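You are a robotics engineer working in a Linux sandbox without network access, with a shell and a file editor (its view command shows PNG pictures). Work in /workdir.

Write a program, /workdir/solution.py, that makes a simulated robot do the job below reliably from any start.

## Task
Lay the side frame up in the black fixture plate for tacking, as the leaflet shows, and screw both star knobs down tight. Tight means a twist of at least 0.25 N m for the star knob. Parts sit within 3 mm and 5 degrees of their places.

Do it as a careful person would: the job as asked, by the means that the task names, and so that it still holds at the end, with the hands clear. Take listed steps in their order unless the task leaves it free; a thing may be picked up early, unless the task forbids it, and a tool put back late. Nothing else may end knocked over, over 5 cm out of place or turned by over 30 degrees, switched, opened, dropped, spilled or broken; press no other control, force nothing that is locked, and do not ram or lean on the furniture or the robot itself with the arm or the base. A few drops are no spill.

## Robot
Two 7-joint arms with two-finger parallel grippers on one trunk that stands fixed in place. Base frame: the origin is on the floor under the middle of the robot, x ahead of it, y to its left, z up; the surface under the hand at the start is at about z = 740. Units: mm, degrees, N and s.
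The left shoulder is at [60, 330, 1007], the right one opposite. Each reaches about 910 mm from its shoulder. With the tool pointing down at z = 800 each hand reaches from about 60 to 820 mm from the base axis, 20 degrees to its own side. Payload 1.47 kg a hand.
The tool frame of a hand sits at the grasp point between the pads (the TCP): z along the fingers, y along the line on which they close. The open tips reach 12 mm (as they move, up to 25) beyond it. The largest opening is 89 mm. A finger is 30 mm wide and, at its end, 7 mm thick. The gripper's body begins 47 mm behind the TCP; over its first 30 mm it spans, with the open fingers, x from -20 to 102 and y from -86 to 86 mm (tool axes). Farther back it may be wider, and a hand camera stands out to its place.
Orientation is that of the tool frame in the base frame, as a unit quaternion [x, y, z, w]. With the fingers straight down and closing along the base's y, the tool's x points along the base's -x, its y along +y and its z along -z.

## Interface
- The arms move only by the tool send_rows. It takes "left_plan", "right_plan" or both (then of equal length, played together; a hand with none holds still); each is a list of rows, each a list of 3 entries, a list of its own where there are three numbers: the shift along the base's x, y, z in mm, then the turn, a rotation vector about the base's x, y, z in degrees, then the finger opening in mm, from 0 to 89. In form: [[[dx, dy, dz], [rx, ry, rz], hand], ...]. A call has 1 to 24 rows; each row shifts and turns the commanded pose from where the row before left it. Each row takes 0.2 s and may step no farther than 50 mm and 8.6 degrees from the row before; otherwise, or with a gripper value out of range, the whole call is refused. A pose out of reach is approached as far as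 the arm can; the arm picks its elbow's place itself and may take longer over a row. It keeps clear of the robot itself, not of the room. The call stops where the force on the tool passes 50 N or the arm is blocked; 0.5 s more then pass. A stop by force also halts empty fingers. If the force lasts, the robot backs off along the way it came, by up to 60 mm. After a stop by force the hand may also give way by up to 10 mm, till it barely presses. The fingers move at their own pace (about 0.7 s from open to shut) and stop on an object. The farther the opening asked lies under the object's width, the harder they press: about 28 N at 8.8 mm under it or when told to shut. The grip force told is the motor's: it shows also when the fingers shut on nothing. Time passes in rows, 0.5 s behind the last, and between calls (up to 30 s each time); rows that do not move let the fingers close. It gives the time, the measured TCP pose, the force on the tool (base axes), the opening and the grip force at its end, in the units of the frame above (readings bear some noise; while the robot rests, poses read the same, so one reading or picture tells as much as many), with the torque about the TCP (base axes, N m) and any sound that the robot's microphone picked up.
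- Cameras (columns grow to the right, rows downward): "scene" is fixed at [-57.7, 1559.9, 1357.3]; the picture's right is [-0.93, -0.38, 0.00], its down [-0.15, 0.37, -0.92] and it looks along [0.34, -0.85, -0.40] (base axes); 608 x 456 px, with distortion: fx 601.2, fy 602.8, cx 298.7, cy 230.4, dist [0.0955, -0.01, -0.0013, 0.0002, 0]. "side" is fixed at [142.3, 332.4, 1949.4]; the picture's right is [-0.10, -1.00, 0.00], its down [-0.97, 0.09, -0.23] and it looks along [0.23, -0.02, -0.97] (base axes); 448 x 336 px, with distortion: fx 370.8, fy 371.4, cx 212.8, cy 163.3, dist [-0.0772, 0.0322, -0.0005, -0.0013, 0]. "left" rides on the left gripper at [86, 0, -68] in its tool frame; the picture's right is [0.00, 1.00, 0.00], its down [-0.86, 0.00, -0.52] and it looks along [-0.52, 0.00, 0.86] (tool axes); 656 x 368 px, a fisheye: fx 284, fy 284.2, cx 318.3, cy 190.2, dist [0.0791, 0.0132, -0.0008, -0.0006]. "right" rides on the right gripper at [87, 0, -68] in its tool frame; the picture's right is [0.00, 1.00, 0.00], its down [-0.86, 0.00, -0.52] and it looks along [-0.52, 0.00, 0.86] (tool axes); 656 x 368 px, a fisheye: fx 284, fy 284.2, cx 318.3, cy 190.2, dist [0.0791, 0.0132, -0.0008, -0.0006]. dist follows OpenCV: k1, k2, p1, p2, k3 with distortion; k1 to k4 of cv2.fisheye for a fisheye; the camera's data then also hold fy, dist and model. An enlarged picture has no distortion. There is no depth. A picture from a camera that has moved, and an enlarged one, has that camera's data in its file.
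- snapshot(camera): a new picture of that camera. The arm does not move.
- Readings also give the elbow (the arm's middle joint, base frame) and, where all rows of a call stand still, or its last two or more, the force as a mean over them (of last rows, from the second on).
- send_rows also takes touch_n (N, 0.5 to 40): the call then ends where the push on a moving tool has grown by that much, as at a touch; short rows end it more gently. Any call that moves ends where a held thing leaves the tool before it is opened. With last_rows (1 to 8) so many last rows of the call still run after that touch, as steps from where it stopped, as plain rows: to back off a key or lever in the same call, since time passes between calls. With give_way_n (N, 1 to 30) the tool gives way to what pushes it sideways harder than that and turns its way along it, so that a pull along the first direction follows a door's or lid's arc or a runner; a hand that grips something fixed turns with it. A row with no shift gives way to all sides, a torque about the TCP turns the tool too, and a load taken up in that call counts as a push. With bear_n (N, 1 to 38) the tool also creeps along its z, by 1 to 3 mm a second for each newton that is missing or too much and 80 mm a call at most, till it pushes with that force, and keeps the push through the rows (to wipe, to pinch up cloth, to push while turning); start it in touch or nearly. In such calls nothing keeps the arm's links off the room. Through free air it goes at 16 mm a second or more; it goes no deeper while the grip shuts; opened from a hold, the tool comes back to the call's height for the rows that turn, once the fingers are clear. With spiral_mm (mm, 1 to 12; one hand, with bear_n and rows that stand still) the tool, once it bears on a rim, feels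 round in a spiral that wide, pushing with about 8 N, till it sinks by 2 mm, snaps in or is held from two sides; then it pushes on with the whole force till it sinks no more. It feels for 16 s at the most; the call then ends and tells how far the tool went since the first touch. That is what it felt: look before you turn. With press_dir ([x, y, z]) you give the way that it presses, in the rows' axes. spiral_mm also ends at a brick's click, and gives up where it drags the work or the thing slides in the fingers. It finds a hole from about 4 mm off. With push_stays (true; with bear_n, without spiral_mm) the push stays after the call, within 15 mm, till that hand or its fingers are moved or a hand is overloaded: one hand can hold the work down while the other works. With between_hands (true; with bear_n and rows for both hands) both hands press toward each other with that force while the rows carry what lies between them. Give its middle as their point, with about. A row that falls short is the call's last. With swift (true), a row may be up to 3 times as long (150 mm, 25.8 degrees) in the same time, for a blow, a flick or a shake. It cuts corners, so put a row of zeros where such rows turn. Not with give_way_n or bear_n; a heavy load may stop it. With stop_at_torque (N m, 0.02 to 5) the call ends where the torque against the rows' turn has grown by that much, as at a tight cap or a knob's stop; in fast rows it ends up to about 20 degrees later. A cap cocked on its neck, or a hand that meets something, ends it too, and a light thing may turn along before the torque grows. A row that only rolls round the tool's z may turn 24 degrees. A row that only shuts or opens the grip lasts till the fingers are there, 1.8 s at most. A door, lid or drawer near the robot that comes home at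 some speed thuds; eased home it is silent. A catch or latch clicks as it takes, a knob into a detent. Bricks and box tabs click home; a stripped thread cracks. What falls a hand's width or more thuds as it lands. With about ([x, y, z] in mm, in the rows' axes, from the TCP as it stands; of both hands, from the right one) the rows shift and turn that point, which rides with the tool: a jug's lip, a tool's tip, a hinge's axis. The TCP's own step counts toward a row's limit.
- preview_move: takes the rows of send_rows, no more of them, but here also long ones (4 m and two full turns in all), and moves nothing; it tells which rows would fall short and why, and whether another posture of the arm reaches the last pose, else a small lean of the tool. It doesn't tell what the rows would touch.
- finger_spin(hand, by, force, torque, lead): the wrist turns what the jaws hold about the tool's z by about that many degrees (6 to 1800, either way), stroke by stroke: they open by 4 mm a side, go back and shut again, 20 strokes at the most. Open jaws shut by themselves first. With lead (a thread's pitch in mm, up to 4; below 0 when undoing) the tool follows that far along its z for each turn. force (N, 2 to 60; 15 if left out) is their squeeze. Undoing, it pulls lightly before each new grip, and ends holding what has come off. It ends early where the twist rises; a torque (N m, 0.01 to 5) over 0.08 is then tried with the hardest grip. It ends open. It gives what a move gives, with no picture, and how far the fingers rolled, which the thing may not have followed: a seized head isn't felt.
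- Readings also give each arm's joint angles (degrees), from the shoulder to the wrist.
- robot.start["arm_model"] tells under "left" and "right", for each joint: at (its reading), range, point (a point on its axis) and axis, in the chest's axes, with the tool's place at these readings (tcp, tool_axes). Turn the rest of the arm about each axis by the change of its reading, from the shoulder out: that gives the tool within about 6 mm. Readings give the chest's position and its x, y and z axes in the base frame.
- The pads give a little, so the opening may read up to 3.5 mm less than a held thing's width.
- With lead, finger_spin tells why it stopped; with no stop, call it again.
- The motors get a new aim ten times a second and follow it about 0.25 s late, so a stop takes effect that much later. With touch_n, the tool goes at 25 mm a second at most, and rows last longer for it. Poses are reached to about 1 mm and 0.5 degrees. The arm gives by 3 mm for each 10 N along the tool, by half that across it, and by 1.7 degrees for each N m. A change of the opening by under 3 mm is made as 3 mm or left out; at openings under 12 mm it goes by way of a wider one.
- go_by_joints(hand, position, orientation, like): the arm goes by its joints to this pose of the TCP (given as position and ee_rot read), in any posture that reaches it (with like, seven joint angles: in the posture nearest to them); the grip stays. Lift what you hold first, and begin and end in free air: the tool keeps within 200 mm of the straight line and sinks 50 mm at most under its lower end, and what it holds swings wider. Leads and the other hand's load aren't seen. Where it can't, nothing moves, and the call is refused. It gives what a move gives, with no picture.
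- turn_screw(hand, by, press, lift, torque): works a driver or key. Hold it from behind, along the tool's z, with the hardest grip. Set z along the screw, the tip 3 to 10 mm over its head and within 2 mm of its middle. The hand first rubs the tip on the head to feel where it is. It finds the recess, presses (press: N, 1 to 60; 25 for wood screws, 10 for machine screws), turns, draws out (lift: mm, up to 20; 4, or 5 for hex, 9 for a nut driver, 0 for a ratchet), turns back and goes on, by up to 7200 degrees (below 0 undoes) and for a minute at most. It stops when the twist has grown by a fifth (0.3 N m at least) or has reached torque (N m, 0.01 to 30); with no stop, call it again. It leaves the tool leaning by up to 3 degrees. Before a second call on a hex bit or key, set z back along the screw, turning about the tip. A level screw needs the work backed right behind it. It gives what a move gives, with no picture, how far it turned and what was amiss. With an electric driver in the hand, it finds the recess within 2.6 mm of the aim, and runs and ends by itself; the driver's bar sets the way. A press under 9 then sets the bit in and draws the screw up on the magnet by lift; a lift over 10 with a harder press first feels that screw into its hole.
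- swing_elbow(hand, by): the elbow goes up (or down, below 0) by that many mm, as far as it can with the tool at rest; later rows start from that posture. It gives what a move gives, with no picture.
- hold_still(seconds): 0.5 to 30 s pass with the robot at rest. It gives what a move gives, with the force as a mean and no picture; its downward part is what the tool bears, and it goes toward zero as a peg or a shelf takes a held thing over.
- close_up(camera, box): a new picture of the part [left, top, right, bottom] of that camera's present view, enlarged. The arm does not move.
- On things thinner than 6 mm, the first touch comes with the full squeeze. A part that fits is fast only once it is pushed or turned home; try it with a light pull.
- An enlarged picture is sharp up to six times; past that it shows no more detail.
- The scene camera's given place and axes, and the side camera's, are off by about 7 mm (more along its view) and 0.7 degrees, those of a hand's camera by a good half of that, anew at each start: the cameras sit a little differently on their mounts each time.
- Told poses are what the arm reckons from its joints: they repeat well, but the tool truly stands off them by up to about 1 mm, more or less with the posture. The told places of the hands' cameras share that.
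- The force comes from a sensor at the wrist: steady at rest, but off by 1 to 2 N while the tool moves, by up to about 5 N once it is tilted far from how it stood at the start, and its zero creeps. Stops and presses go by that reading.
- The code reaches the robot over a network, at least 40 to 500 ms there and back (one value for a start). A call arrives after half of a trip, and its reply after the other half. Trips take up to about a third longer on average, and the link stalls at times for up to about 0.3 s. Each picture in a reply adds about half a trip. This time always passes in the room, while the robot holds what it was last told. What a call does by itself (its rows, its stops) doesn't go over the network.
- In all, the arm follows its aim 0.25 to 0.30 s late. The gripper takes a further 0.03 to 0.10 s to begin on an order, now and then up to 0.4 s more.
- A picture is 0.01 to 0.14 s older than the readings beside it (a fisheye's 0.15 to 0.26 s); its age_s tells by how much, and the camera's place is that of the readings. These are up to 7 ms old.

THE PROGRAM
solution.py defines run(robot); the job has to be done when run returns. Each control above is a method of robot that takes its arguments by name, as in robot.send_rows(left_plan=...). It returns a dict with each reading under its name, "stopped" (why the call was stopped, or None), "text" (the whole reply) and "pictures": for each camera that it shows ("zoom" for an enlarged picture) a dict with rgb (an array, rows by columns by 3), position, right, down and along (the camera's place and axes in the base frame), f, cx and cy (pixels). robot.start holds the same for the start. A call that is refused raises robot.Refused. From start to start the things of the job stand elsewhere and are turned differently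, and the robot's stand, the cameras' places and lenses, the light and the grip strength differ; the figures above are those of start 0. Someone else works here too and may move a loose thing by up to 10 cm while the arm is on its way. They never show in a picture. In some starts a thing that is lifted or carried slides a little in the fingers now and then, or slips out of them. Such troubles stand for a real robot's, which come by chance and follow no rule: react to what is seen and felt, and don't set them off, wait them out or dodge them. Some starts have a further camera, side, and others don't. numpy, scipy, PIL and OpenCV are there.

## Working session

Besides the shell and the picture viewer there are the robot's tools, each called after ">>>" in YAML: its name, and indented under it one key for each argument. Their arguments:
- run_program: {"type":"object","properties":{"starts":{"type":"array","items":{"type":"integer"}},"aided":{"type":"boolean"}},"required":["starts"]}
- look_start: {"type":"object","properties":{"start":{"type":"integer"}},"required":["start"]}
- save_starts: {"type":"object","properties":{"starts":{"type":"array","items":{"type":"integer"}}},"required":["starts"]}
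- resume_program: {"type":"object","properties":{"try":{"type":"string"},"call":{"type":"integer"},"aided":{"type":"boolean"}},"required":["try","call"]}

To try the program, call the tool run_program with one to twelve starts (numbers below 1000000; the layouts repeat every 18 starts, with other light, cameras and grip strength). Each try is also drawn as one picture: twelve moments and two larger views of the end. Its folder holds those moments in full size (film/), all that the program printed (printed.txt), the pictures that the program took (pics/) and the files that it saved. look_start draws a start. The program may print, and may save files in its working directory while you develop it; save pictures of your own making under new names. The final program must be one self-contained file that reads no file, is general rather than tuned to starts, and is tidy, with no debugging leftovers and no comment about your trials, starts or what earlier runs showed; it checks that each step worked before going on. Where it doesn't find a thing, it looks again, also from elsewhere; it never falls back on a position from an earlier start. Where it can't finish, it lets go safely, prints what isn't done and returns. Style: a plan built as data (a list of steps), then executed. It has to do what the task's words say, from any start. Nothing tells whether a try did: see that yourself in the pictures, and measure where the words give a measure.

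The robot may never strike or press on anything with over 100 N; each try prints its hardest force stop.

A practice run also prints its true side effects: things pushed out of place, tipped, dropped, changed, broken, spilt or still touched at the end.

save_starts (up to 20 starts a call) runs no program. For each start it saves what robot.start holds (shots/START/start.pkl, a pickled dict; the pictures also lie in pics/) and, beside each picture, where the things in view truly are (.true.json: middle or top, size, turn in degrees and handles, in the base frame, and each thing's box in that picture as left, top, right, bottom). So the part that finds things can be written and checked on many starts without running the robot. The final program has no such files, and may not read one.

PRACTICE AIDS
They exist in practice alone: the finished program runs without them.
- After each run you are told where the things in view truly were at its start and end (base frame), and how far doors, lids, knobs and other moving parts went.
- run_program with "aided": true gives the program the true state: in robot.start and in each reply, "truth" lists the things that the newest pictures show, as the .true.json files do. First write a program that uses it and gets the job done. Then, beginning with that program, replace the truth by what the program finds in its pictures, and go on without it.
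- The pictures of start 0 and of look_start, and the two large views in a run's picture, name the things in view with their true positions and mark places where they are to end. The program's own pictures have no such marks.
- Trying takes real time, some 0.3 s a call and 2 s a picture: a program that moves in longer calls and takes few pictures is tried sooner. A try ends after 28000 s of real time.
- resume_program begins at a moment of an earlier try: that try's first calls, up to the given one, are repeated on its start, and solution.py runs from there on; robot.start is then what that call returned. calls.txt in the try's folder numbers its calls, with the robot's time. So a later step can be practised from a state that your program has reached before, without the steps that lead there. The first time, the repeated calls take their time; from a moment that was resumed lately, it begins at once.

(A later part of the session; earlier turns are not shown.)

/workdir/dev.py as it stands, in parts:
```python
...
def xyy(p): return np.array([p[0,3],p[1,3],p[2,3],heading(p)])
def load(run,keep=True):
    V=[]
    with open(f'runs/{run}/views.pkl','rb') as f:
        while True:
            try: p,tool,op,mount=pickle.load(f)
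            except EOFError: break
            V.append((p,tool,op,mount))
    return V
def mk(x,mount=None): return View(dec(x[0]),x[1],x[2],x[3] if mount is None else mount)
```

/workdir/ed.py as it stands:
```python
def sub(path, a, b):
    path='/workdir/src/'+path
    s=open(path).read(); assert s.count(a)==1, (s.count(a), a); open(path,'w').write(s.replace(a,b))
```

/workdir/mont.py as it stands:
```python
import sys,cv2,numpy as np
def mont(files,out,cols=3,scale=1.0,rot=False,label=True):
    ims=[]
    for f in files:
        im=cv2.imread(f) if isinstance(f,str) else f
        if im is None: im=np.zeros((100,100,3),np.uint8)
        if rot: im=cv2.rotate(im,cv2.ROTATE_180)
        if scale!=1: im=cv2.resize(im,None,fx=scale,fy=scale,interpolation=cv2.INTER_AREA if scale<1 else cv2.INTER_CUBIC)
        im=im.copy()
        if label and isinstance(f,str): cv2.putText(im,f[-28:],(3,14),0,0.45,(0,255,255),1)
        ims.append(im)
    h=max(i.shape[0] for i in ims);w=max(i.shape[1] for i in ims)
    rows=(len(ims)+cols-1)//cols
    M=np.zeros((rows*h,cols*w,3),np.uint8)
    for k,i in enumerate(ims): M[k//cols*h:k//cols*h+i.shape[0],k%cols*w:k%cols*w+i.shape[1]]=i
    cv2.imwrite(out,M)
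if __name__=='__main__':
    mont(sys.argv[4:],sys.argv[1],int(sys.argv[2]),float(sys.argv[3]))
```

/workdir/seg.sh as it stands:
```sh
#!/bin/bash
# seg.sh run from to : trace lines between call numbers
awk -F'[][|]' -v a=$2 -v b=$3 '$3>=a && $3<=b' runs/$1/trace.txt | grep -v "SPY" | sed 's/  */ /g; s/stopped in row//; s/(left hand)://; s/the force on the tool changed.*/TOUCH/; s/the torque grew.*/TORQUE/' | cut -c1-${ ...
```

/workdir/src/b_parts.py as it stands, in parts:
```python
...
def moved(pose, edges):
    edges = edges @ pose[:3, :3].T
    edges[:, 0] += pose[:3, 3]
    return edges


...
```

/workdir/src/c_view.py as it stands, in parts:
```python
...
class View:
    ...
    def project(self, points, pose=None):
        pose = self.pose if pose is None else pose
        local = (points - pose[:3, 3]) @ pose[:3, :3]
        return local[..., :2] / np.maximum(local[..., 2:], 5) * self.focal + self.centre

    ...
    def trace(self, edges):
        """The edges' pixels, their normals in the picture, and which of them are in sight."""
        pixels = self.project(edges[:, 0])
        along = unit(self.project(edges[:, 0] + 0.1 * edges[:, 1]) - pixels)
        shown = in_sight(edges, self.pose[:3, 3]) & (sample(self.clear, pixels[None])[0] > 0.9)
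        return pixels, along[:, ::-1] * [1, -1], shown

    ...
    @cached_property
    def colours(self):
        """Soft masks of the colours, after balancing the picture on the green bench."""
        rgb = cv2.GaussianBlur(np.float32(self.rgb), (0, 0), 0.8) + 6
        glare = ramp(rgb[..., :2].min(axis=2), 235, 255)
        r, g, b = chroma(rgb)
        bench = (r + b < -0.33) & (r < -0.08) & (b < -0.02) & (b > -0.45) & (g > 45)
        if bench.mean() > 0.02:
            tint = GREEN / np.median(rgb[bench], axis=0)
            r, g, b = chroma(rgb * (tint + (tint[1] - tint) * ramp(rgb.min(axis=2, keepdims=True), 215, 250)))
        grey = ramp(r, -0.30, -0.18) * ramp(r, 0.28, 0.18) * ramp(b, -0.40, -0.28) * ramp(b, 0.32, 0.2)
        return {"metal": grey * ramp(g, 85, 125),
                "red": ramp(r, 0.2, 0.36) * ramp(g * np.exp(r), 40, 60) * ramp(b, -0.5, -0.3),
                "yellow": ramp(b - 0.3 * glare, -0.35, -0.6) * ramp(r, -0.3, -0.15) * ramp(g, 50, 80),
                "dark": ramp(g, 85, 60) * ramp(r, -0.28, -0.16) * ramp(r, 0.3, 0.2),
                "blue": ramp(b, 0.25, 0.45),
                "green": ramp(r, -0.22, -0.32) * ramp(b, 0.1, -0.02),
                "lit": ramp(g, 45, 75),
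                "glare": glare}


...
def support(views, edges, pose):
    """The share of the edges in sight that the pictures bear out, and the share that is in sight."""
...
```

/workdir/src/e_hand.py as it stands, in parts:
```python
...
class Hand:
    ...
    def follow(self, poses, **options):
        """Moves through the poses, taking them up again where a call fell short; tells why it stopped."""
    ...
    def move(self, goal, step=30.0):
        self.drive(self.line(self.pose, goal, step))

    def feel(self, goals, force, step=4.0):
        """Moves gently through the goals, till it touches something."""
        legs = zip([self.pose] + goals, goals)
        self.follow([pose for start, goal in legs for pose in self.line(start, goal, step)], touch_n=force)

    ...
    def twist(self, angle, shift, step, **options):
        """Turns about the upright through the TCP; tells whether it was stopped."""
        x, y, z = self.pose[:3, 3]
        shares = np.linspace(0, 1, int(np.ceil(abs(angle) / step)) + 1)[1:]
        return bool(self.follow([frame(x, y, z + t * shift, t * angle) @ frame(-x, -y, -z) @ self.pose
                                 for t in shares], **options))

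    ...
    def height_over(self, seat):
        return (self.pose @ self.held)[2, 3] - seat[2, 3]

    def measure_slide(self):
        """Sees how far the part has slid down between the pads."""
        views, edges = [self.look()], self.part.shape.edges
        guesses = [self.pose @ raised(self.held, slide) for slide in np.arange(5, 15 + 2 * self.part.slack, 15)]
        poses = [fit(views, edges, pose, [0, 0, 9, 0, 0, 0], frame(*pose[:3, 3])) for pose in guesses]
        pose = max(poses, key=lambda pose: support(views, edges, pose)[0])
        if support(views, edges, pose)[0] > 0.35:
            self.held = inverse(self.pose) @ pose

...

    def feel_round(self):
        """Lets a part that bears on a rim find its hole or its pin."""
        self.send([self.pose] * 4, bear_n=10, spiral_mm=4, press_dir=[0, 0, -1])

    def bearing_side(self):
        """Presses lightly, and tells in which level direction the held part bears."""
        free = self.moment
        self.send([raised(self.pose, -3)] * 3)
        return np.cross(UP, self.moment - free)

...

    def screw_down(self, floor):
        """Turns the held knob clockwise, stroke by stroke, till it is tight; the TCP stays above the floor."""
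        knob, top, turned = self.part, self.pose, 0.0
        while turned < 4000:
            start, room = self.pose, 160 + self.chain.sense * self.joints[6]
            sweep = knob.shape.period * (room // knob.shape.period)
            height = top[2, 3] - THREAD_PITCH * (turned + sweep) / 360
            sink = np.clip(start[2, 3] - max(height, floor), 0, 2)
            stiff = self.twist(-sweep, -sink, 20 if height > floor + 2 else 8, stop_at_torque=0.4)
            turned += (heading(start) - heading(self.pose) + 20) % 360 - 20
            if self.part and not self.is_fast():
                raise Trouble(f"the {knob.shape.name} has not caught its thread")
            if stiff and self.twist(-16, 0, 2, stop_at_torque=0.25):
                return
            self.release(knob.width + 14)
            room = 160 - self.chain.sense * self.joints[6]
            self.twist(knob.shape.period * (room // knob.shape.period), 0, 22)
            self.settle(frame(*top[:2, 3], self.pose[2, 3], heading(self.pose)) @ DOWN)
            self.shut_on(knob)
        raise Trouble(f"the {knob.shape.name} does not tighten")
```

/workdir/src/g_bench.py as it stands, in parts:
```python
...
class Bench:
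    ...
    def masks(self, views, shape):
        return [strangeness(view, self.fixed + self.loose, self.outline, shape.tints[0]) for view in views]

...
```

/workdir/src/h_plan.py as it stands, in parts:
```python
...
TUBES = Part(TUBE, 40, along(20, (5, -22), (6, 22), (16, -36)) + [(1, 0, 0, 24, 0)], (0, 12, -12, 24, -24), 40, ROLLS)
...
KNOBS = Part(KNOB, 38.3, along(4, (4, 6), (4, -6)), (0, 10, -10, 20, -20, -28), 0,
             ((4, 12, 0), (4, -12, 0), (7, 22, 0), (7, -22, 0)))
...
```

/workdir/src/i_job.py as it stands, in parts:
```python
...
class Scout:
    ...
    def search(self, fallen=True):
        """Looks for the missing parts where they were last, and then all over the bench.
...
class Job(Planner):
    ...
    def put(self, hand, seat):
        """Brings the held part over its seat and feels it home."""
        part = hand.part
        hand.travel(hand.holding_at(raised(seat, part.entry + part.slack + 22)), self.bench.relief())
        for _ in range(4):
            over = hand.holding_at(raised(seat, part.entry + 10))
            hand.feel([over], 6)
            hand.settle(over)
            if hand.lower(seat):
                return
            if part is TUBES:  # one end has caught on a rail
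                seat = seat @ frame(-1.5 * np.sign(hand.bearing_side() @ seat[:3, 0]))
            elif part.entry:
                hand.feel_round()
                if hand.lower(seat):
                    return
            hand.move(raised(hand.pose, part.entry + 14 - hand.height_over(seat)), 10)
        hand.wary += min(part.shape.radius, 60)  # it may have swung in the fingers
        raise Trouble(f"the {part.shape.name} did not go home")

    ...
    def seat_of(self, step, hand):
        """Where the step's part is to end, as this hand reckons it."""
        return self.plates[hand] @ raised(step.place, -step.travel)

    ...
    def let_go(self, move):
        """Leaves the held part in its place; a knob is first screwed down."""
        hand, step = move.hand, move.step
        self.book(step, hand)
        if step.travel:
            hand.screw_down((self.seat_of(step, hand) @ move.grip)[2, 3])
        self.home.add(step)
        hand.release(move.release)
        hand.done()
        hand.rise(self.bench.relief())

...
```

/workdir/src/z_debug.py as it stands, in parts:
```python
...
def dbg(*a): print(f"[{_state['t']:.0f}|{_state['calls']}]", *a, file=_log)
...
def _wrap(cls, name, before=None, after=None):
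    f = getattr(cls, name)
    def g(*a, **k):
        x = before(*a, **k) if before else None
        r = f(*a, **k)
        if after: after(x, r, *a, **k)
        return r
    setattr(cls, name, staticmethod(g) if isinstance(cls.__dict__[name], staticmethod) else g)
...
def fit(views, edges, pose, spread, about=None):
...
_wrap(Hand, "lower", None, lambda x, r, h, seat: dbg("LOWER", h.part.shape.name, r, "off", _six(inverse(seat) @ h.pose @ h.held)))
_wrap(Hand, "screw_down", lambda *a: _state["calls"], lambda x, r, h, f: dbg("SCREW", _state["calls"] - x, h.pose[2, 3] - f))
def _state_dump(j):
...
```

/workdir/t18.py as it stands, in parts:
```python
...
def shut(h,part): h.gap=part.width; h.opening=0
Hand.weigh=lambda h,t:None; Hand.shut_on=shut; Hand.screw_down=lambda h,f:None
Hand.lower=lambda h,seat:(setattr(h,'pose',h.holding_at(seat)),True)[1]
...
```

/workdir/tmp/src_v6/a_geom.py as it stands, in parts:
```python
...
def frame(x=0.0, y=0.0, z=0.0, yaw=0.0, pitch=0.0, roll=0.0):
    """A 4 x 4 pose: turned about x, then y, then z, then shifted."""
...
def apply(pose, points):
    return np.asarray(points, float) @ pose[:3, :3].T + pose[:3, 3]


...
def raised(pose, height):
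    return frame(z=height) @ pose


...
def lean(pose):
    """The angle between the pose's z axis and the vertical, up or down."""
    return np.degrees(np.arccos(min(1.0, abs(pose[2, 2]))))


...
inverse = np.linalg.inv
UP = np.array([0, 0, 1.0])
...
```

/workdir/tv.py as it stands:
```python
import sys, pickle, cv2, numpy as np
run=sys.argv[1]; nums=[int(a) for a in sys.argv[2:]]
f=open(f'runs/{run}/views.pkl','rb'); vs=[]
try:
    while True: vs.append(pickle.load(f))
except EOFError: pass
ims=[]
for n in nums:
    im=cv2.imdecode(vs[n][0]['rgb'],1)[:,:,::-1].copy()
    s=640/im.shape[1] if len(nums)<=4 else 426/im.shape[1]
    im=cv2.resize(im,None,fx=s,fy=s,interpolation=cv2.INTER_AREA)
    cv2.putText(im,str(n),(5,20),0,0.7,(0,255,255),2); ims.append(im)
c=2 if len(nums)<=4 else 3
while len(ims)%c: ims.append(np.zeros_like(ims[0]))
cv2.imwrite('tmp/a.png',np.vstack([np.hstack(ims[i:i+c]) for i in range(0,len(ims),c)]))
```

```bash
cd /workdir && ./seg.sh 028_start111 133 148 200 | sed 's/J \[[^]]*\]//' | grep -v "FIT\|VIEW" | cut -c1-130;./seg.sh 028_start111 172 178 200 | sed 's/J \[[^]]*\]//' | grep -v "FIT\|VIEW" | cut -c1-130; python3 tv.py 028_start111 29 31 33 35; ./seg.sh 028_start103 470 492 200 | sed 's/J \[[^]]*\]//' | cut -c1-130
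```

```text
[358|133] . l [ 760.5 -116.9 867.9 149.8 38.1]  F [0.4, -0.6, 0.5] M [0.09, 0.08, 0.02] gap 88.7 
[360|135] . l [ 760.3 -116.8 868.1 150.2 38.2]  F [0.7, -0.4, 0.6] M [0.09, 0.12, 0.0] gap 88.7 
[362|136] . l [ 760.3 -116.9 868.1 150.2 38.2]  F [0.7, -0.4, 0.5] M [0.08, 0.12, 0.0] gap 20.7 
[367|137] . l [ 760.1 -116.6 806.9 150.1 38. ]  F [0.7, -0.4, 0.8] M [0.09, 0.14, 0.0] gap 20.7 
[368|138] . l [ 760.2 -116.5 807.2 149.8 38. ]  F [0.6, -0.4, 0.7] M [0.12, 0.08, 0.03] gap 9.5 
[370|139] . l [ 760.6 -116.1 836.7 149.8 38. ]  F [0.4, -0.2, 0.5] M [0.05, 0.07, -0.01] gap 9.5 
[374|140] . l [ 467. 109.9 871.1 -179.9 37.9]  F [0.6, -0.4, -0.3] M [0.04, 0.11, 0.03] gap 9.5 
[376|141] . l [ 467.5 108.7 860.8 -179.9 37.9]  F [0.6, -0.1, 0.5] M [0.03, 0.06, 0.02] gap 9.5  5  TOUCH
[377|142] . l [ 466.9 109.6 860.7 -179.9 37.9]  F [0.7, -0.3, -0.1] M [0.03, 0.13, 0.03] gap 9.5 
[380|143] . l [ 468. 109.4 843.4 -179.9 37.9]  F [0.3, -0.1, 0.5] M [0.07, 0.09, 0.03] gap 9.5  12  TOUCH
[380|144] LOWER pin False off [-0.62 -0.07 29.19 -0.22 -0.08 0.2 ]
[399|145] . l [ 467.8 109.1 839.5 -179.7 38.4]  F [1.2, -0.7, 7.8] M [0.0, 0.02, -0.02] gap 9.5 
[400|146] . l [ 467.7 109.5 839.4 -179.2 38.1]  F [1.9, -0.7, -0.3] M [0.03, -0.01, 0.03] gap 9.5  3  TOUCH
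[400|147] LOWER pin False off [-3.58 0.14 14.2 0.15 0.07 0.92]
[403|148] . l [ 466.2 110.6 857.1 -179.1 38.1]  F [0.6, -0.1, -0.5] M [0.02, 0.09, 0.01] gap 9.5 
[467|172] LOWER pin False off [-0.15 -1.14 19.75 -0.21 -0.08 0.57]
[476|173] . l [ 464. 106.7 828.9 -179.4 36.4]  F [0.6, -0.2, -0.1] M [0.02, 0.11, 0.02] gap 9.5  4  it sank and bears again, or is
[478|174] . l [ 465.1 106.7 827.9 -179.3 36.6]  F [1.5, 0.3, 3.9] M [-0.02, 0.08, -0.03] gap 9.5 
[478|174] LOWER pin True off [-1.97 2.89 -2.41 0.12 -1.38 0.82]
[480|175] . l [ 465. 106.9 827.8 -179.4 36.4]  F [0.4, 0.1, 0.6] M [-0.01, 0.1, -0.01] gap 21.2 
[482|176] . l [ 464.1 106.7 872.9 -179.4 36.4]  F [0.8, 0.0, 0.6] M [0.0, 0.14, -0.01] gap 20.7 
[484|177] . l [ 453.1 109.2 872.5 -179.5 20.1]  F [0.4, -0.3, 0.6] M [0.05, 0.09, 0.02] gap 20.7 
[486|178] . l [ 453.1 109.2 872.5 -179.5 20.3]  F [0.5, -0.3, 0.6] M [0.05, 0.09, 0.02] gap 88.7 
[1113|470] . l [325.7 387.9 873.4 129.1 31.2]  F [-0.4, 0.2, -0.8] M [-0.07, -0.09, 0.02] gap 88.8 
[1114|471] . l [325.6 388. 873.5 129.1 31.2]  F [-0.5, 0.2, -0.8] M [-0.06, -0.11, 0.03] gap 88.8 
[1114|472] VIEW 76
[1114|472] FIT refit KNOB view 76 d [ 0.46 0.26 0. 0. 0. -1.72] sup [0.82 0.6 ]
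[1114|472] MOVE star knob left direct 1.4 pick [ 351.3 358.8 768.1 -172.8 0. ] 49.3 put [555.3 361.3 877.1 -60.1 0. ] 49.3
[1118|473] . l [ 350.9 359.1 823. -172.7 0.3]  F [-0.3, 0.2, -0.8] M [-0.02, -0.05, 0.01] gap 88.8 
[1118|474] VIEW 77
[1118|474] FIT refit KNOB view 77 d [-1.36 -1.12 -0. 0. 0. -4.21] sup [0.57 0.6 ]
[1120|475] . l [ 350.5 358.1 823. -177.3 0.4]  F [-0.4, 0.1, -0.8] M [0.01, -0.07, 0.01] gap 88.8 
[1121|476] . l [ 350.5 358.2 823. -177.1 0.4]  F [-0.4, 0.3, -0.7] M [-0.03, -0.07, 0.01] gap 49.7 
[1125|477] . l [ 349.8 356.4 768.7 -177.1 0.3]  F [0.0, 0.0, -0.5] M [0.03, -0.02, 0.02] gap 49.7 
[1126|478] . l [ 350.1 358. 768.8 -177.1 0.3]  F [-0.4, 0.2, -0.9] M [-0.02, -0.07, 0.01] gap 49.7 
[1128|479] . l [ 350.2 357.1 768.7 -177.1 0.5]  F [-0.1, 0.0, -0.9] M [0.01, -0.02, 0.01] gap 49.7 
[1129|480] . l [ 349.9 357. 768.8 -177.1 0.5]  F [0.0, -0.1, -0.5] M [0.0, -0.01, 0.01] gap 38.4 
[1130|481] . l [ 349.9 357.2 783.8 -177.1 0.5]  F [-0.3, 0.0, -1.3] M [0.01, -0.05, 0.01] gap 38.4 
[1136|482] . l [512. 359.9 892.4 -73.1 0.4]  F [-0.2, 0.2, -0.9] M [-0.02, -0.04, 0.01] gap 38.0 
[1138|483] . l [555.8 361.3 899.7 -59.9 0.2]  F [-0.3, 0.3, -1.2] M [-0.04, -0.06, 0.01] gap 38.0 
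[1140|484] . l [555.6 361.3 887.9 -59.9 0.4]  F [-0.4, 0.4, -1.1] M [-0.04, -0.08, 0.02] gap 38.0 
[1142|485] . l [555.6 361.3 877.8 -59.9 0.4]  F [0.1, -0.1, -0.3] M [0.01, -0.04, 0.01] gap 37.6  7  TOUCH
[1142|485] LOWER star knob True off [-0.04 0.08 0. -0.41 0.03 0.17]
[1145|486] . l [555.4 361.7 877.9 59.9 0.2]  F [-0.4, 1.6, 2.0] M [-0.01, -0.02, 0.01] gap 37.6 
[1148|487] . l [555.3 361.6 886.7 60.3 0.5]  F [-0.3, 0.0, -1.3] M [0.01, -0.06, 0.01] gap 37.6 
[1148|487] FAST False 8.8
[1148|487] TROUBLE the star knob has not caught its thread
[1149|488] . l [555.2 361.6 906.4 60.3 0.5]  F [-0.2, 0.1, -1.0] M [0.0, -0.05, 0.01] gap 37.6 
[1155|489] . l [375.1 349.6 804.2 29.8 0.4]  F [-0.4, -0.1, -1.0] M [0.03, -0.06, 0.01] gap 37.6 
[1158|490] . l [375.2 350.2 769.7 29.8 0.2]  F [-0.6, 0.5, 0.3] M [0.0, -0.06, 0.02] gap 37.6  14  TOUCH
[1160|491] . l [375.2 350.2 769.6 29.8 0.2]  F [-0.4, 0.2, -0.6] M [-0.01, -0.07, 0.02] gap 49.1 
[1162|492] . l [374.7 349.7 801.4 29.8 0.2]  F [-0.4, 0.1, -0.9] M [0.0, -0.08, 0.01] gap 49.1 
```

View /workdir/tmp/a.png

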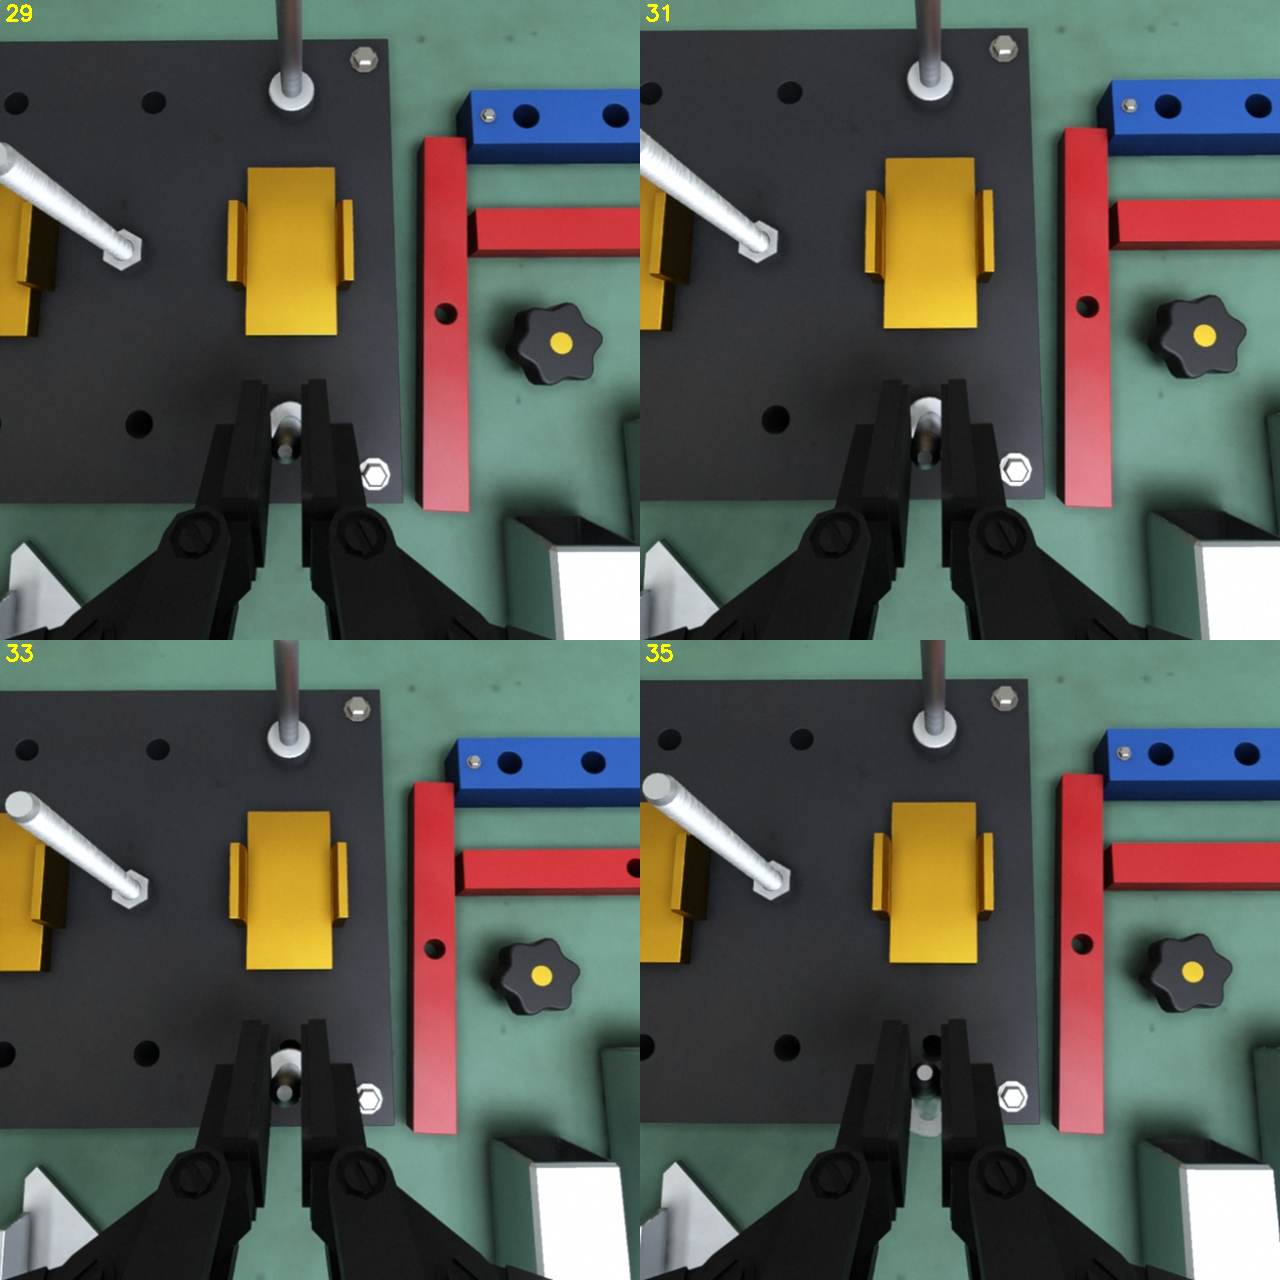

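```bash
cd /workdir && cat t15.py | head -30; ls runs/028_start111/pics | head -8; cat tr.py | head -20
```

```text
exec(open('dev.py').read())
def recs(run,name):
    F=[]
    with open(f'runs/{run}/{name}.pkl','rb') as f:
        while True:
            try: F.append(pickle.load(f))
            except EOFError: break
    return F
if __name__=='__main__':
  S={s.name:s for s in (PIN,RAIL,TUBE,GUSSET,BAR,COLLAR,KNOB)}
  for run in sys.argv[1:]:
    print(run)
    for tag,name,n,pose,held,tr in recs(run,'loads'):
        if isinstance(tr,dict): tr=tr.get('things',tr)
        sh=S[name]; P=pose@held
        mid=apply(P,[28.28,0,11] if sh is GUSSET else (sh.corners.min(0)+sh.corners.max(0))/2)
        if not tr: print(tag,name,n,None); continue
        t=min(tr,key=lambda t:np.linalg.norm(np.array(t['centre'])-mid))
        d=pose[:3,:3].T@(np.array(t['centre'])-mid)
        if np.linalg.norm(d)<30: print(tag,name[:6],n,np.round(d,1),'tilt',t['tilt'],'dyaw',round(wrap(t['yaw']-heading(P)-(45 if sh is GUSSET else 0),90),1) if sh.period>60 else '',end=' | ' if tag=='grasp' else '\n')
000_left.json
000_left.png
000_right.json
000_right.png
000_scene.json
000_scene.png
000_side.json
000_side.png
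import json,glob,pickle,collections
def truth(s):
    T={}
    for f in glob.glob(f'shots/{s}/pics/*.true.json'):
        for t in json.load(open(f))['things']:
            T[(t['name'],tuple(t['centre']))]=t
    return list(T.values())
if __name__=='__main__':
  by=collections.defaultdict(list)
  for s in range(18):
    st=pickle.load(open(f'shots/{s}/start.pkl','rb'))
    T=truth(s)
    print(s,len(T),st['left_position'],st['right_position'],st['chest position'],st['left_joint angles'],list(st['pictures']))
    for t in T: by[t['name']].append((s,t['centre'],t['yaw'],t['size'],t['tilt']))
  for n,v in by.items():
    import numpy as np
    c=np.array([x[1] for x in v])
    print(n,len(v),c.min(0),c.max(0),set(tuple(x[3]) for x in v),set(x[4] for x in v))
    print('  ',[(x[0],int(x[1][0]),int(x[1][1]),int(x[2])) for x in v])
  print(st.keys()); print(st['pictures']['left'].keys())
```

```bash
cd /workdir && cat > t38.py <<'EOF'
exec(open('/workdir/dev.py').read())
def fits(run):
    out=[]
    with open(f'runs/{run}/fits.pkl','rb') as f:
        while True:
            try: out.append(pickle.load(f))
            except EOFError: return out
import os
for run in sorted(os.listdir('runs')):
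    if run<'019' or not os.path.exists(f'runs/{run}/fits.pkl'): continue
    F=[f for f in fits(run)]
    V=None; prev=None
    for k,(who,name,n,pose,r,spread,about) in enumerate(F):
        first=who=='measure_slide' and F[k-1][0]!='measure_slide'
        if not first: continue
        V=V or load(run); v=mk(V[n]); sh=globals()[name]; tool=v.tool
        if lean(tool)<8: continue
        base=tool@raised(inverse(tool)@pose,-5)
        res=[]
        for way,d in (('z',tool[:3,2]),('g',-UP)):
            best=(0,0)
            for s in np.arange(0,26,1.0):
                p=frame(*(s*d))@base
                p=fit([v],sh.edges,p,[0.5,1,0,0,0,0],tool@frame(*(inverse(tool)@p)[:3,3]))
                best=max(best,(round(support([v],sh.edges,p)[0],2),s))
            res.append((way,)+best)
        print(run,n,name,round(lean(tool)),res,flush=True)
EOF
timeout 570 python3 t38.py 2>&1 | sed 's/np.float64//g' | tail -30; grep -n "def raised" -A3 src/a_geom.py
```

```text
019_start12 27 PIN 15 [('z', (0.45), (4.0)), ('g', (0.5), (5.0))]
019_start15 190 PIN 38 [('z', (0.6), (5.0)), ('g', (0.7), (20.0))]
020_start36 74 COLLAR 10 [('z', (0.74), (0.0)), ('g', (0.74), (0.0))]
020_start50 43 TUBE 12 [('z', (0.53), (1.0)), ('g', (0.52), (2.0))]
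020_start52 24 PIN 15 [('z', (0.4), (3.0)), ('g', (0.55), (1.0))]
022_start62 94 COLLAR 10 [('z', (0.55), (0.0)), ('g', (0.55), (0.0))]
025_start39 57 TUBE 12 [('z', (0.64), (0.0)), ('g', (0.64), (0.0))]
028_start102 30 PIN 15 [('z', (0.38), (2.0)), ('g', (0.41), (11.0))]
028_start102 76 BAR 40 [('z', (0.87), (3.0)), ('g', (0.88), (3.0))]
028_start103 30 PIN 38 [('z', (0.33), (13.0)), ('g', (0.39), (3.0))]
028_start111 29 PIN 38 [('z', (0.44), (1.0)), ('g', (0.57), (23.0))]
71:def raised(pose, height):
72-    return frame(z=height) @ pose
73-
74-
```

```bash
cd /workdir && cat > t39.py <<'EOF'
exec(open('/workdir/dev.py').read())
def fits(run):
    out=[]
    with open(f'runs/{run}/fits.pkl','rb') as f:
        while True:
            try: out.append(pickle.load(f))
            except EOFError: return out
ims=[]
for a in sys.argv[1:]:
    run,n0,dz=a.split(':'); V=load(run)
    who,name,n,pose,r,spread,about=next(f for f in fits(run) if f[2]==int(n0) and f[0]=='measure_slide')
    v=mk(V[n]); tool=v.tool; base=tool@raised(inverse(tool)@pose,-5); sh=globals()[name]
    print(a,'base',xyy(base),'tool z',tool[:3,2])
    dz=float(dz)
    for p in (base,raised(base,-dz),frame(*(tool[:3,2]*dz/abs(tool[2,2])))@base):
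        im=cv2.resize(v.rgb[:,:,::-1],None,fx=4,fy=4,interpolation=cv2.INTER_CUBIC)
        for u in v.project(moved(p,sh.edges)[:,0]): cv2.circle(im,tuple(int(x) for x in (u+.5)*4),2,(255,0,255),-1)
        c=(v.project(apply(base,[0,0,50]))*4); ims.append(cv2.getRectSubPix(im,(300,420),tuple(map(float,c))))
cv2.imwrite('tmp/a.png',np.vstack([np.hstack(ims[k:k+6]) for k in range(0,len(ims),6)]))
EOF
grep -h "LOWER pin" runs/028_start103/trace.txt runs/028_start102/trace.txt runs/019_start15/trace.txt runs/019_start12/trace.txt| cut -c1-100 | grep -v "True off \[[^]]* -\?[01]\.[0-9]* *[-0-9. ]*\]xx" | head -30;  python3 t39.py 028_start111:29:11 028_start103:30:8 028_start102:30:8 019_start15:190:8
```

```text
[184|74] LOWER pin True off [-0.32 -0.15  0.11  0.54 -0.3   0.13]
[236|96] LOWER pin True off [-0.41  0.17  0.   -0.11 -0.02 -0.22]
[290|119] LOWER pin True off [-0.28 -0.36  0.01 -0.32  0.22  0.07]
[354|147] LOWER pin False off [-0.6   0.03 17.9   0.13 -0.03  0.28]
[362|149] LOWER pin True off [ 1.71  1.95  0.3   1.44 -0.21  0.09]
[196|77] LOWER pin True off [-0.76  0.15 -0.   -0.11  0.23  0.25]
[240|96] LOWER pin True off [-0.42  0.69 -0.1   0.08  0.14 -0.12]
[291|119] LOWER pin True off [-0.19 -0.03  0.17 -0.03 -0.26  0.31]
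[342|142] LOWER pin False off [-1.91  0.51 10.95  0.17 -0.18  0.  ]
[348|144] LOWER pin True off [-3.19 -1.91 -5.38 -0.42  0.7   0.11]
[1325|589] LOWER pin True off [-0.34  0.11 -0.   -0.11  0.11  0.02]
[1361|610] LOWER pin True off [-0.47  0.07  0.11 -0.28  0.26 -0.02]
[1572|702] LOWER pin True off [-0.5   0.01  0.1  -0.34 -0.11  0.02]
[1608|722] LOWER pin False off [-0.62  0.44 12.79  0.13  0.26 -0.23]
[1627|724] LOWER pin True off [-0.11  0.17 -2.77  1.01  1.37  0.2 ]
[198|80] LOWER pin True off [-0.79 -0.43 -0.29 -0.04  0.17 -0.38]
[240|99] LOWER pin True off [-0.52 -0.34  0.11 -0.27  0.31 -0.21]
[281|117] LOWER pin True off [-0.3  -0.11 -0.69  0.03  0.1   0.26]
[330|138] LOWER pin False off [ 0.29  0.66 15.2   0.07 -0.03 -0.09]
[351|140] LOWER pin True off [-0.9   1.01 -0.59  0.14  1.76  0.44]
028_start111:29:11 base [ 474.15  109.66  776.19 -179.93] tool z [ 0.61  0.   -0.79]
028_start103:30:8 base [472.91 161.55 764.9  -89.62] tool z [-0.    0.62 -0.79]
028_start102:30:8 base [ 477.     58.55  765.19 -149.99] tool z [ 0.22  0.13 -0.97]
019_start15:190:8 base [522.74 112.24 761.45 134.75] tool z [ 0.43 -0.44 -0.79]
```

View /workdir/tmp/a.png

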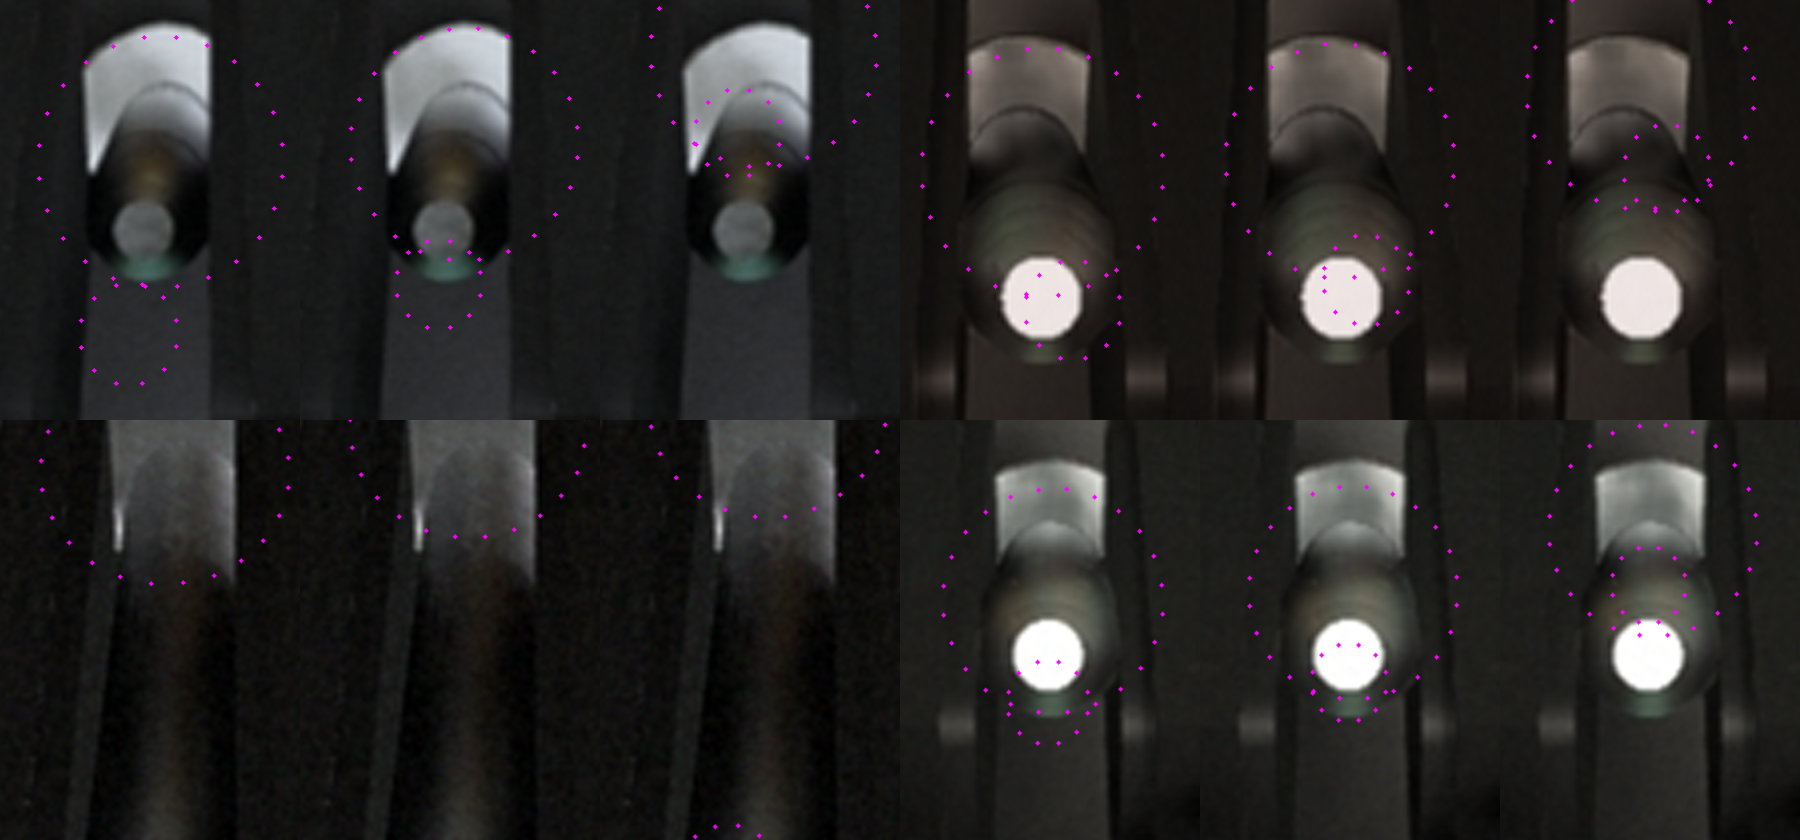

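```bash
cd /workdir && cat > tmp/e1.py <<'EOF'
from ed import sub
s=open('src/e_hand.py').read()
a=s.index('    def measure_slide(self):'); b=s.index('    def feel_round(self):')
s=s[:a]+'''    def is_caught(self):
        """Tells by a light push to the side whether the held part stands in a hole."""
        start = raised(self.pose, 3)
        self.move(start)
        stopped = self.feel([start @ frame(y=5)], 4, 1)
        self.feel([start], 10, 1)
        return bool(stopped)

    def lower(self, seat):
        """Lowers the held part till it bears; tells whether it has gone onto its pin or into its hole.

        A part with slack may have slid so far in the fingers that its height does not tell.
        """
        part = self.part
        self.feel([raised(self.pose, -self.height_over(seat) - 5)], 6, 2)
        entered = self.height_over(seat) < part.entry - 4 or part.slack > 0 and self.is_caught()
        if entered and self.height_over(seat) > 2:
            self.feel([raised(self.pose, -self.height_over(seat) - 4)], 14, 2)
        return entered

'''+s[b:]
open('src/e_hand.py','w').write(s)
sub('e_hand.py','''        """Moves gently through the goals, till it touches something."""
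        legs = zip([self.pose] + goals, goals)
        self.follow(''','''        """Moves gently through the goals, till it touches something; tells whether it did."""
        legs = zip([self.pose] + goals, goals)
        return self.follow(''')
sub('e_hand.py','''        stopped = self.feel([start @ frame(y=5)], 4, 1)
        self.feel([start], 10, 1)
        return bool(stopped)''','''        touched = self.feel([start @ frame(y=5)], 4, 1)
        self.feel([start], 10, 1)
        return bool(touched)''')
sub('e_hand.py','''    def screw_down(self, floor):
        """Turns the held knob clockwise, stroke by stroke, till it is tight; the TCP stays above the floor."""
        knob, top, turned = self.part, self.pose, 0.0
''','''    def screw_down(self, floor, travel):
        """Turns the held knob clockwise, stroke by stroke, till it is tight; the TCP ends about at the floor."""
        knob, top, turned = self.part, raised(self.pose, min(0, floor + travel - self.pose[2, 3])), 0.0
''')
sub('e_hand.py','''            self.twist(knob.shape.period * (room // knob.shape.period), 0, 22)
''','''            sink = max(0, self.pose[2, 3] - max(height, floor) - 1)
            self.twist(knob.shape.period * (room // knob.shape.period), -sink, 22)
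''')
sub('i_job.py','hand.screw_down((self.seat_of(step, hand) @ move.grip)[2, 3])','hand.screw_down((self.seat_of(step, hand) @ move.grip)[2, 3], step.travel)')
sub('i_job.py','''            if hand.lower(seat):
                return
            if part is TUBES:  # one end has caught on a rail
                seat = seat @ frame(-1.5 * np.sign(hand.bearing_side() @ seat[:3, 0]))
            elif part.entry:
                hand.feel_round()
                if hand.lower(seat):
                    return
            hand.move(raised(hand.pose, part.entry + 14 - hand.height_over(seat)), 10)
''','''            if hand.lower(seat) or part is KNOBS:
                return
            if part is TUBES:  # one end has caught on a rail
                seat = seat @ frame(-1.5 * np.sign(hand.bearing_side() @ seat[:3, 0]))
            else:
                hand.feel_round()
                if hand.lower(seat):
                    return
            hand.move(raised(hand.pose, 14), 10)
''')
# masks as bytes
sub('c_view.py','''        return {"metal": grey''','''        masks = {"metal": grey''')
s=open('src/c_view.py').read()
a=s.index('        masks = {"metal"'); b=s.index('"glare": glare}\n')+len('"glare": glare}\n')
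block=s[a:b].replace('\n                "','\n                 "')
s=s[:a]+block+'''        return {colour: np.uint8(255 * mask) for colour, mask in masks.items()}

    def mask(self, colour):
        return self.masks[colour] / np.float32(255)
'''+s[b:]
s=s.replace('    def colours(self):','    def masks(self):')
open('src/c_view.py','w').write(s)
import re,glob
for f in glob.glob('src/*.py'):
    s=open(f).read(); t=re.sub(r'\.colours\[([^]]*)\]',r'.mask(\1)',s)
    if t!=s: open(f,'w').write(t)
sub('z_debug.py','lambda x, r, h, f: dbg("SCREW"','lambda x, r, h, f, t: dbg("SCREW"')
open('src/z_debug.py','a').write('''_wrap(Hand, "is_caught", None, lambda x, r, h: dbg("CAUGHT", r))
''')
EOF
python3 tmp/e1.py; sed -i 's/Hand.screw_down=lambda h,f:None/Hand.screw_down=lambda h,f,t:None/' t18.py; grep -n "mask(" src/*.py | cut -c1-160; python3 t35.py 025_start53 025_start40 | grep -v differs; grep -h "LOWER" runs/028*/trace.txt runs/02[0-4]*/trace.txt | python3 -c "
import sys,re,collections,numpy as np
S=collections.defaultdict(list)
for l in sys.stdin:
    m=re.search(r'LOWER (.*) (True|False) off \[([^]]*)\]',l); z=float(m[3].split()[2]); 
    if abs(z)>2.5: S[m[1],m[2]].append(round(z))
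for k,v in sorted(S.items()): print(k,sorted(v))
"
```

```text
src/c_view.py:127:    def mask(self, colour):
src/c_view.py:206:                share *= 1 - 0.95 * sample(view.mask("glare"), pixels)
src/c_view.py:207:            total += share * sample(view.mask(colour), pixels)
src/f_tipped.py:16:    off_green = (1 - view.mask("green")) * (1 if colour == "dark" else 0.7 * view.mask("lit"))
src/f_tipped.py:17:    mask = np.maximum(view.mask(colour), off_green * (expected == bench))
src/i_job.py:54:            return sum(look_up(view, view.clear * view.mask("green"), points).sum() for view in views)
025_start53 16 plate [455.93 100.19   0.06] outline [ 188. -608.] [980. 804.] leaflet [670.59 101.62   8.06] rack 1 missing {} mem 380 t 16
025_start40 16 plate [605.19 250.21  -0.1 ] outline [ 340. -456.] [1096.  956.] leaflet [826.52 248.03  -2.83] rack 1 missing {} mem 437 t 16
('clamp bar', 'False') [30, 34, 34]
('clamp bar', 'True') [-5, 3, 3]
('collar', 'False') [20, 20, 20, 21, 21, 26]
('collar', 'True') [4]
('cross tube', 'False') [34, 34, 34, 35, 36, 36, 36, 36, 37, 39, 39, 39, 39, 40, 40, 41, 41, 41]
('cross tube', 'True') [3, 3, 4, 5, 6]
('gusset', 'False') [24, 24, 24, 25, 25]
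('gusset', 'True') [4, 5, 7]
('pin', 'False') [11, 12, 14, 15, 15, 18, 20, 21, 24, 29]
('pin', 'True') [-10, -5, 3]
('rail', 'False') [11, 14, 19]
('rail', 'True') [3, 3, 4, 4]
('star knob', 'True') [-3, 3, 3, 3, 3, 3, 3, 3, 3, 4, 4, 4, 4, 4, 5, 5, 6]
```

```bash
cd /workdir && python3 - <<'EOF'
from ed import sub
sub('e_hand.py','self.height_over(seat) < part.entry - 4 or','self.height_over(seat) < 0.7 * part.entry or')
EOF
cat > sm.sh <<'EOF'
#!/bin/bash
# summary of runs: screw results, caught tests, troubles
cd /workdir
for r in "$@"; do t=$r/trace.txt; echo "$(basename $r): $(grep -B1 SCREW $t | grep -o 'M \[[^]]*\]\|SCREW.*' | sed 's/M \[.*, \([-0-9.]*\)\]/Mz \1/; s/\(\.[0-9]\)[0-9]\{3,\}/\1/' | tr '\n' ' ') $(grep -h 'CAUGHT\|CRASH\|Traceback' $t | tr '\n' ' ') $(grep -h 'LOWER.*False' $t | grep -v knob | sed 's/LOWER //; s/ False off//' | cut -c1-48 | tr '\n' ';')"; done
EOF
chmod +x sm.sh; ./build.sh
```

```text
2032 /workdir/solution.py
```

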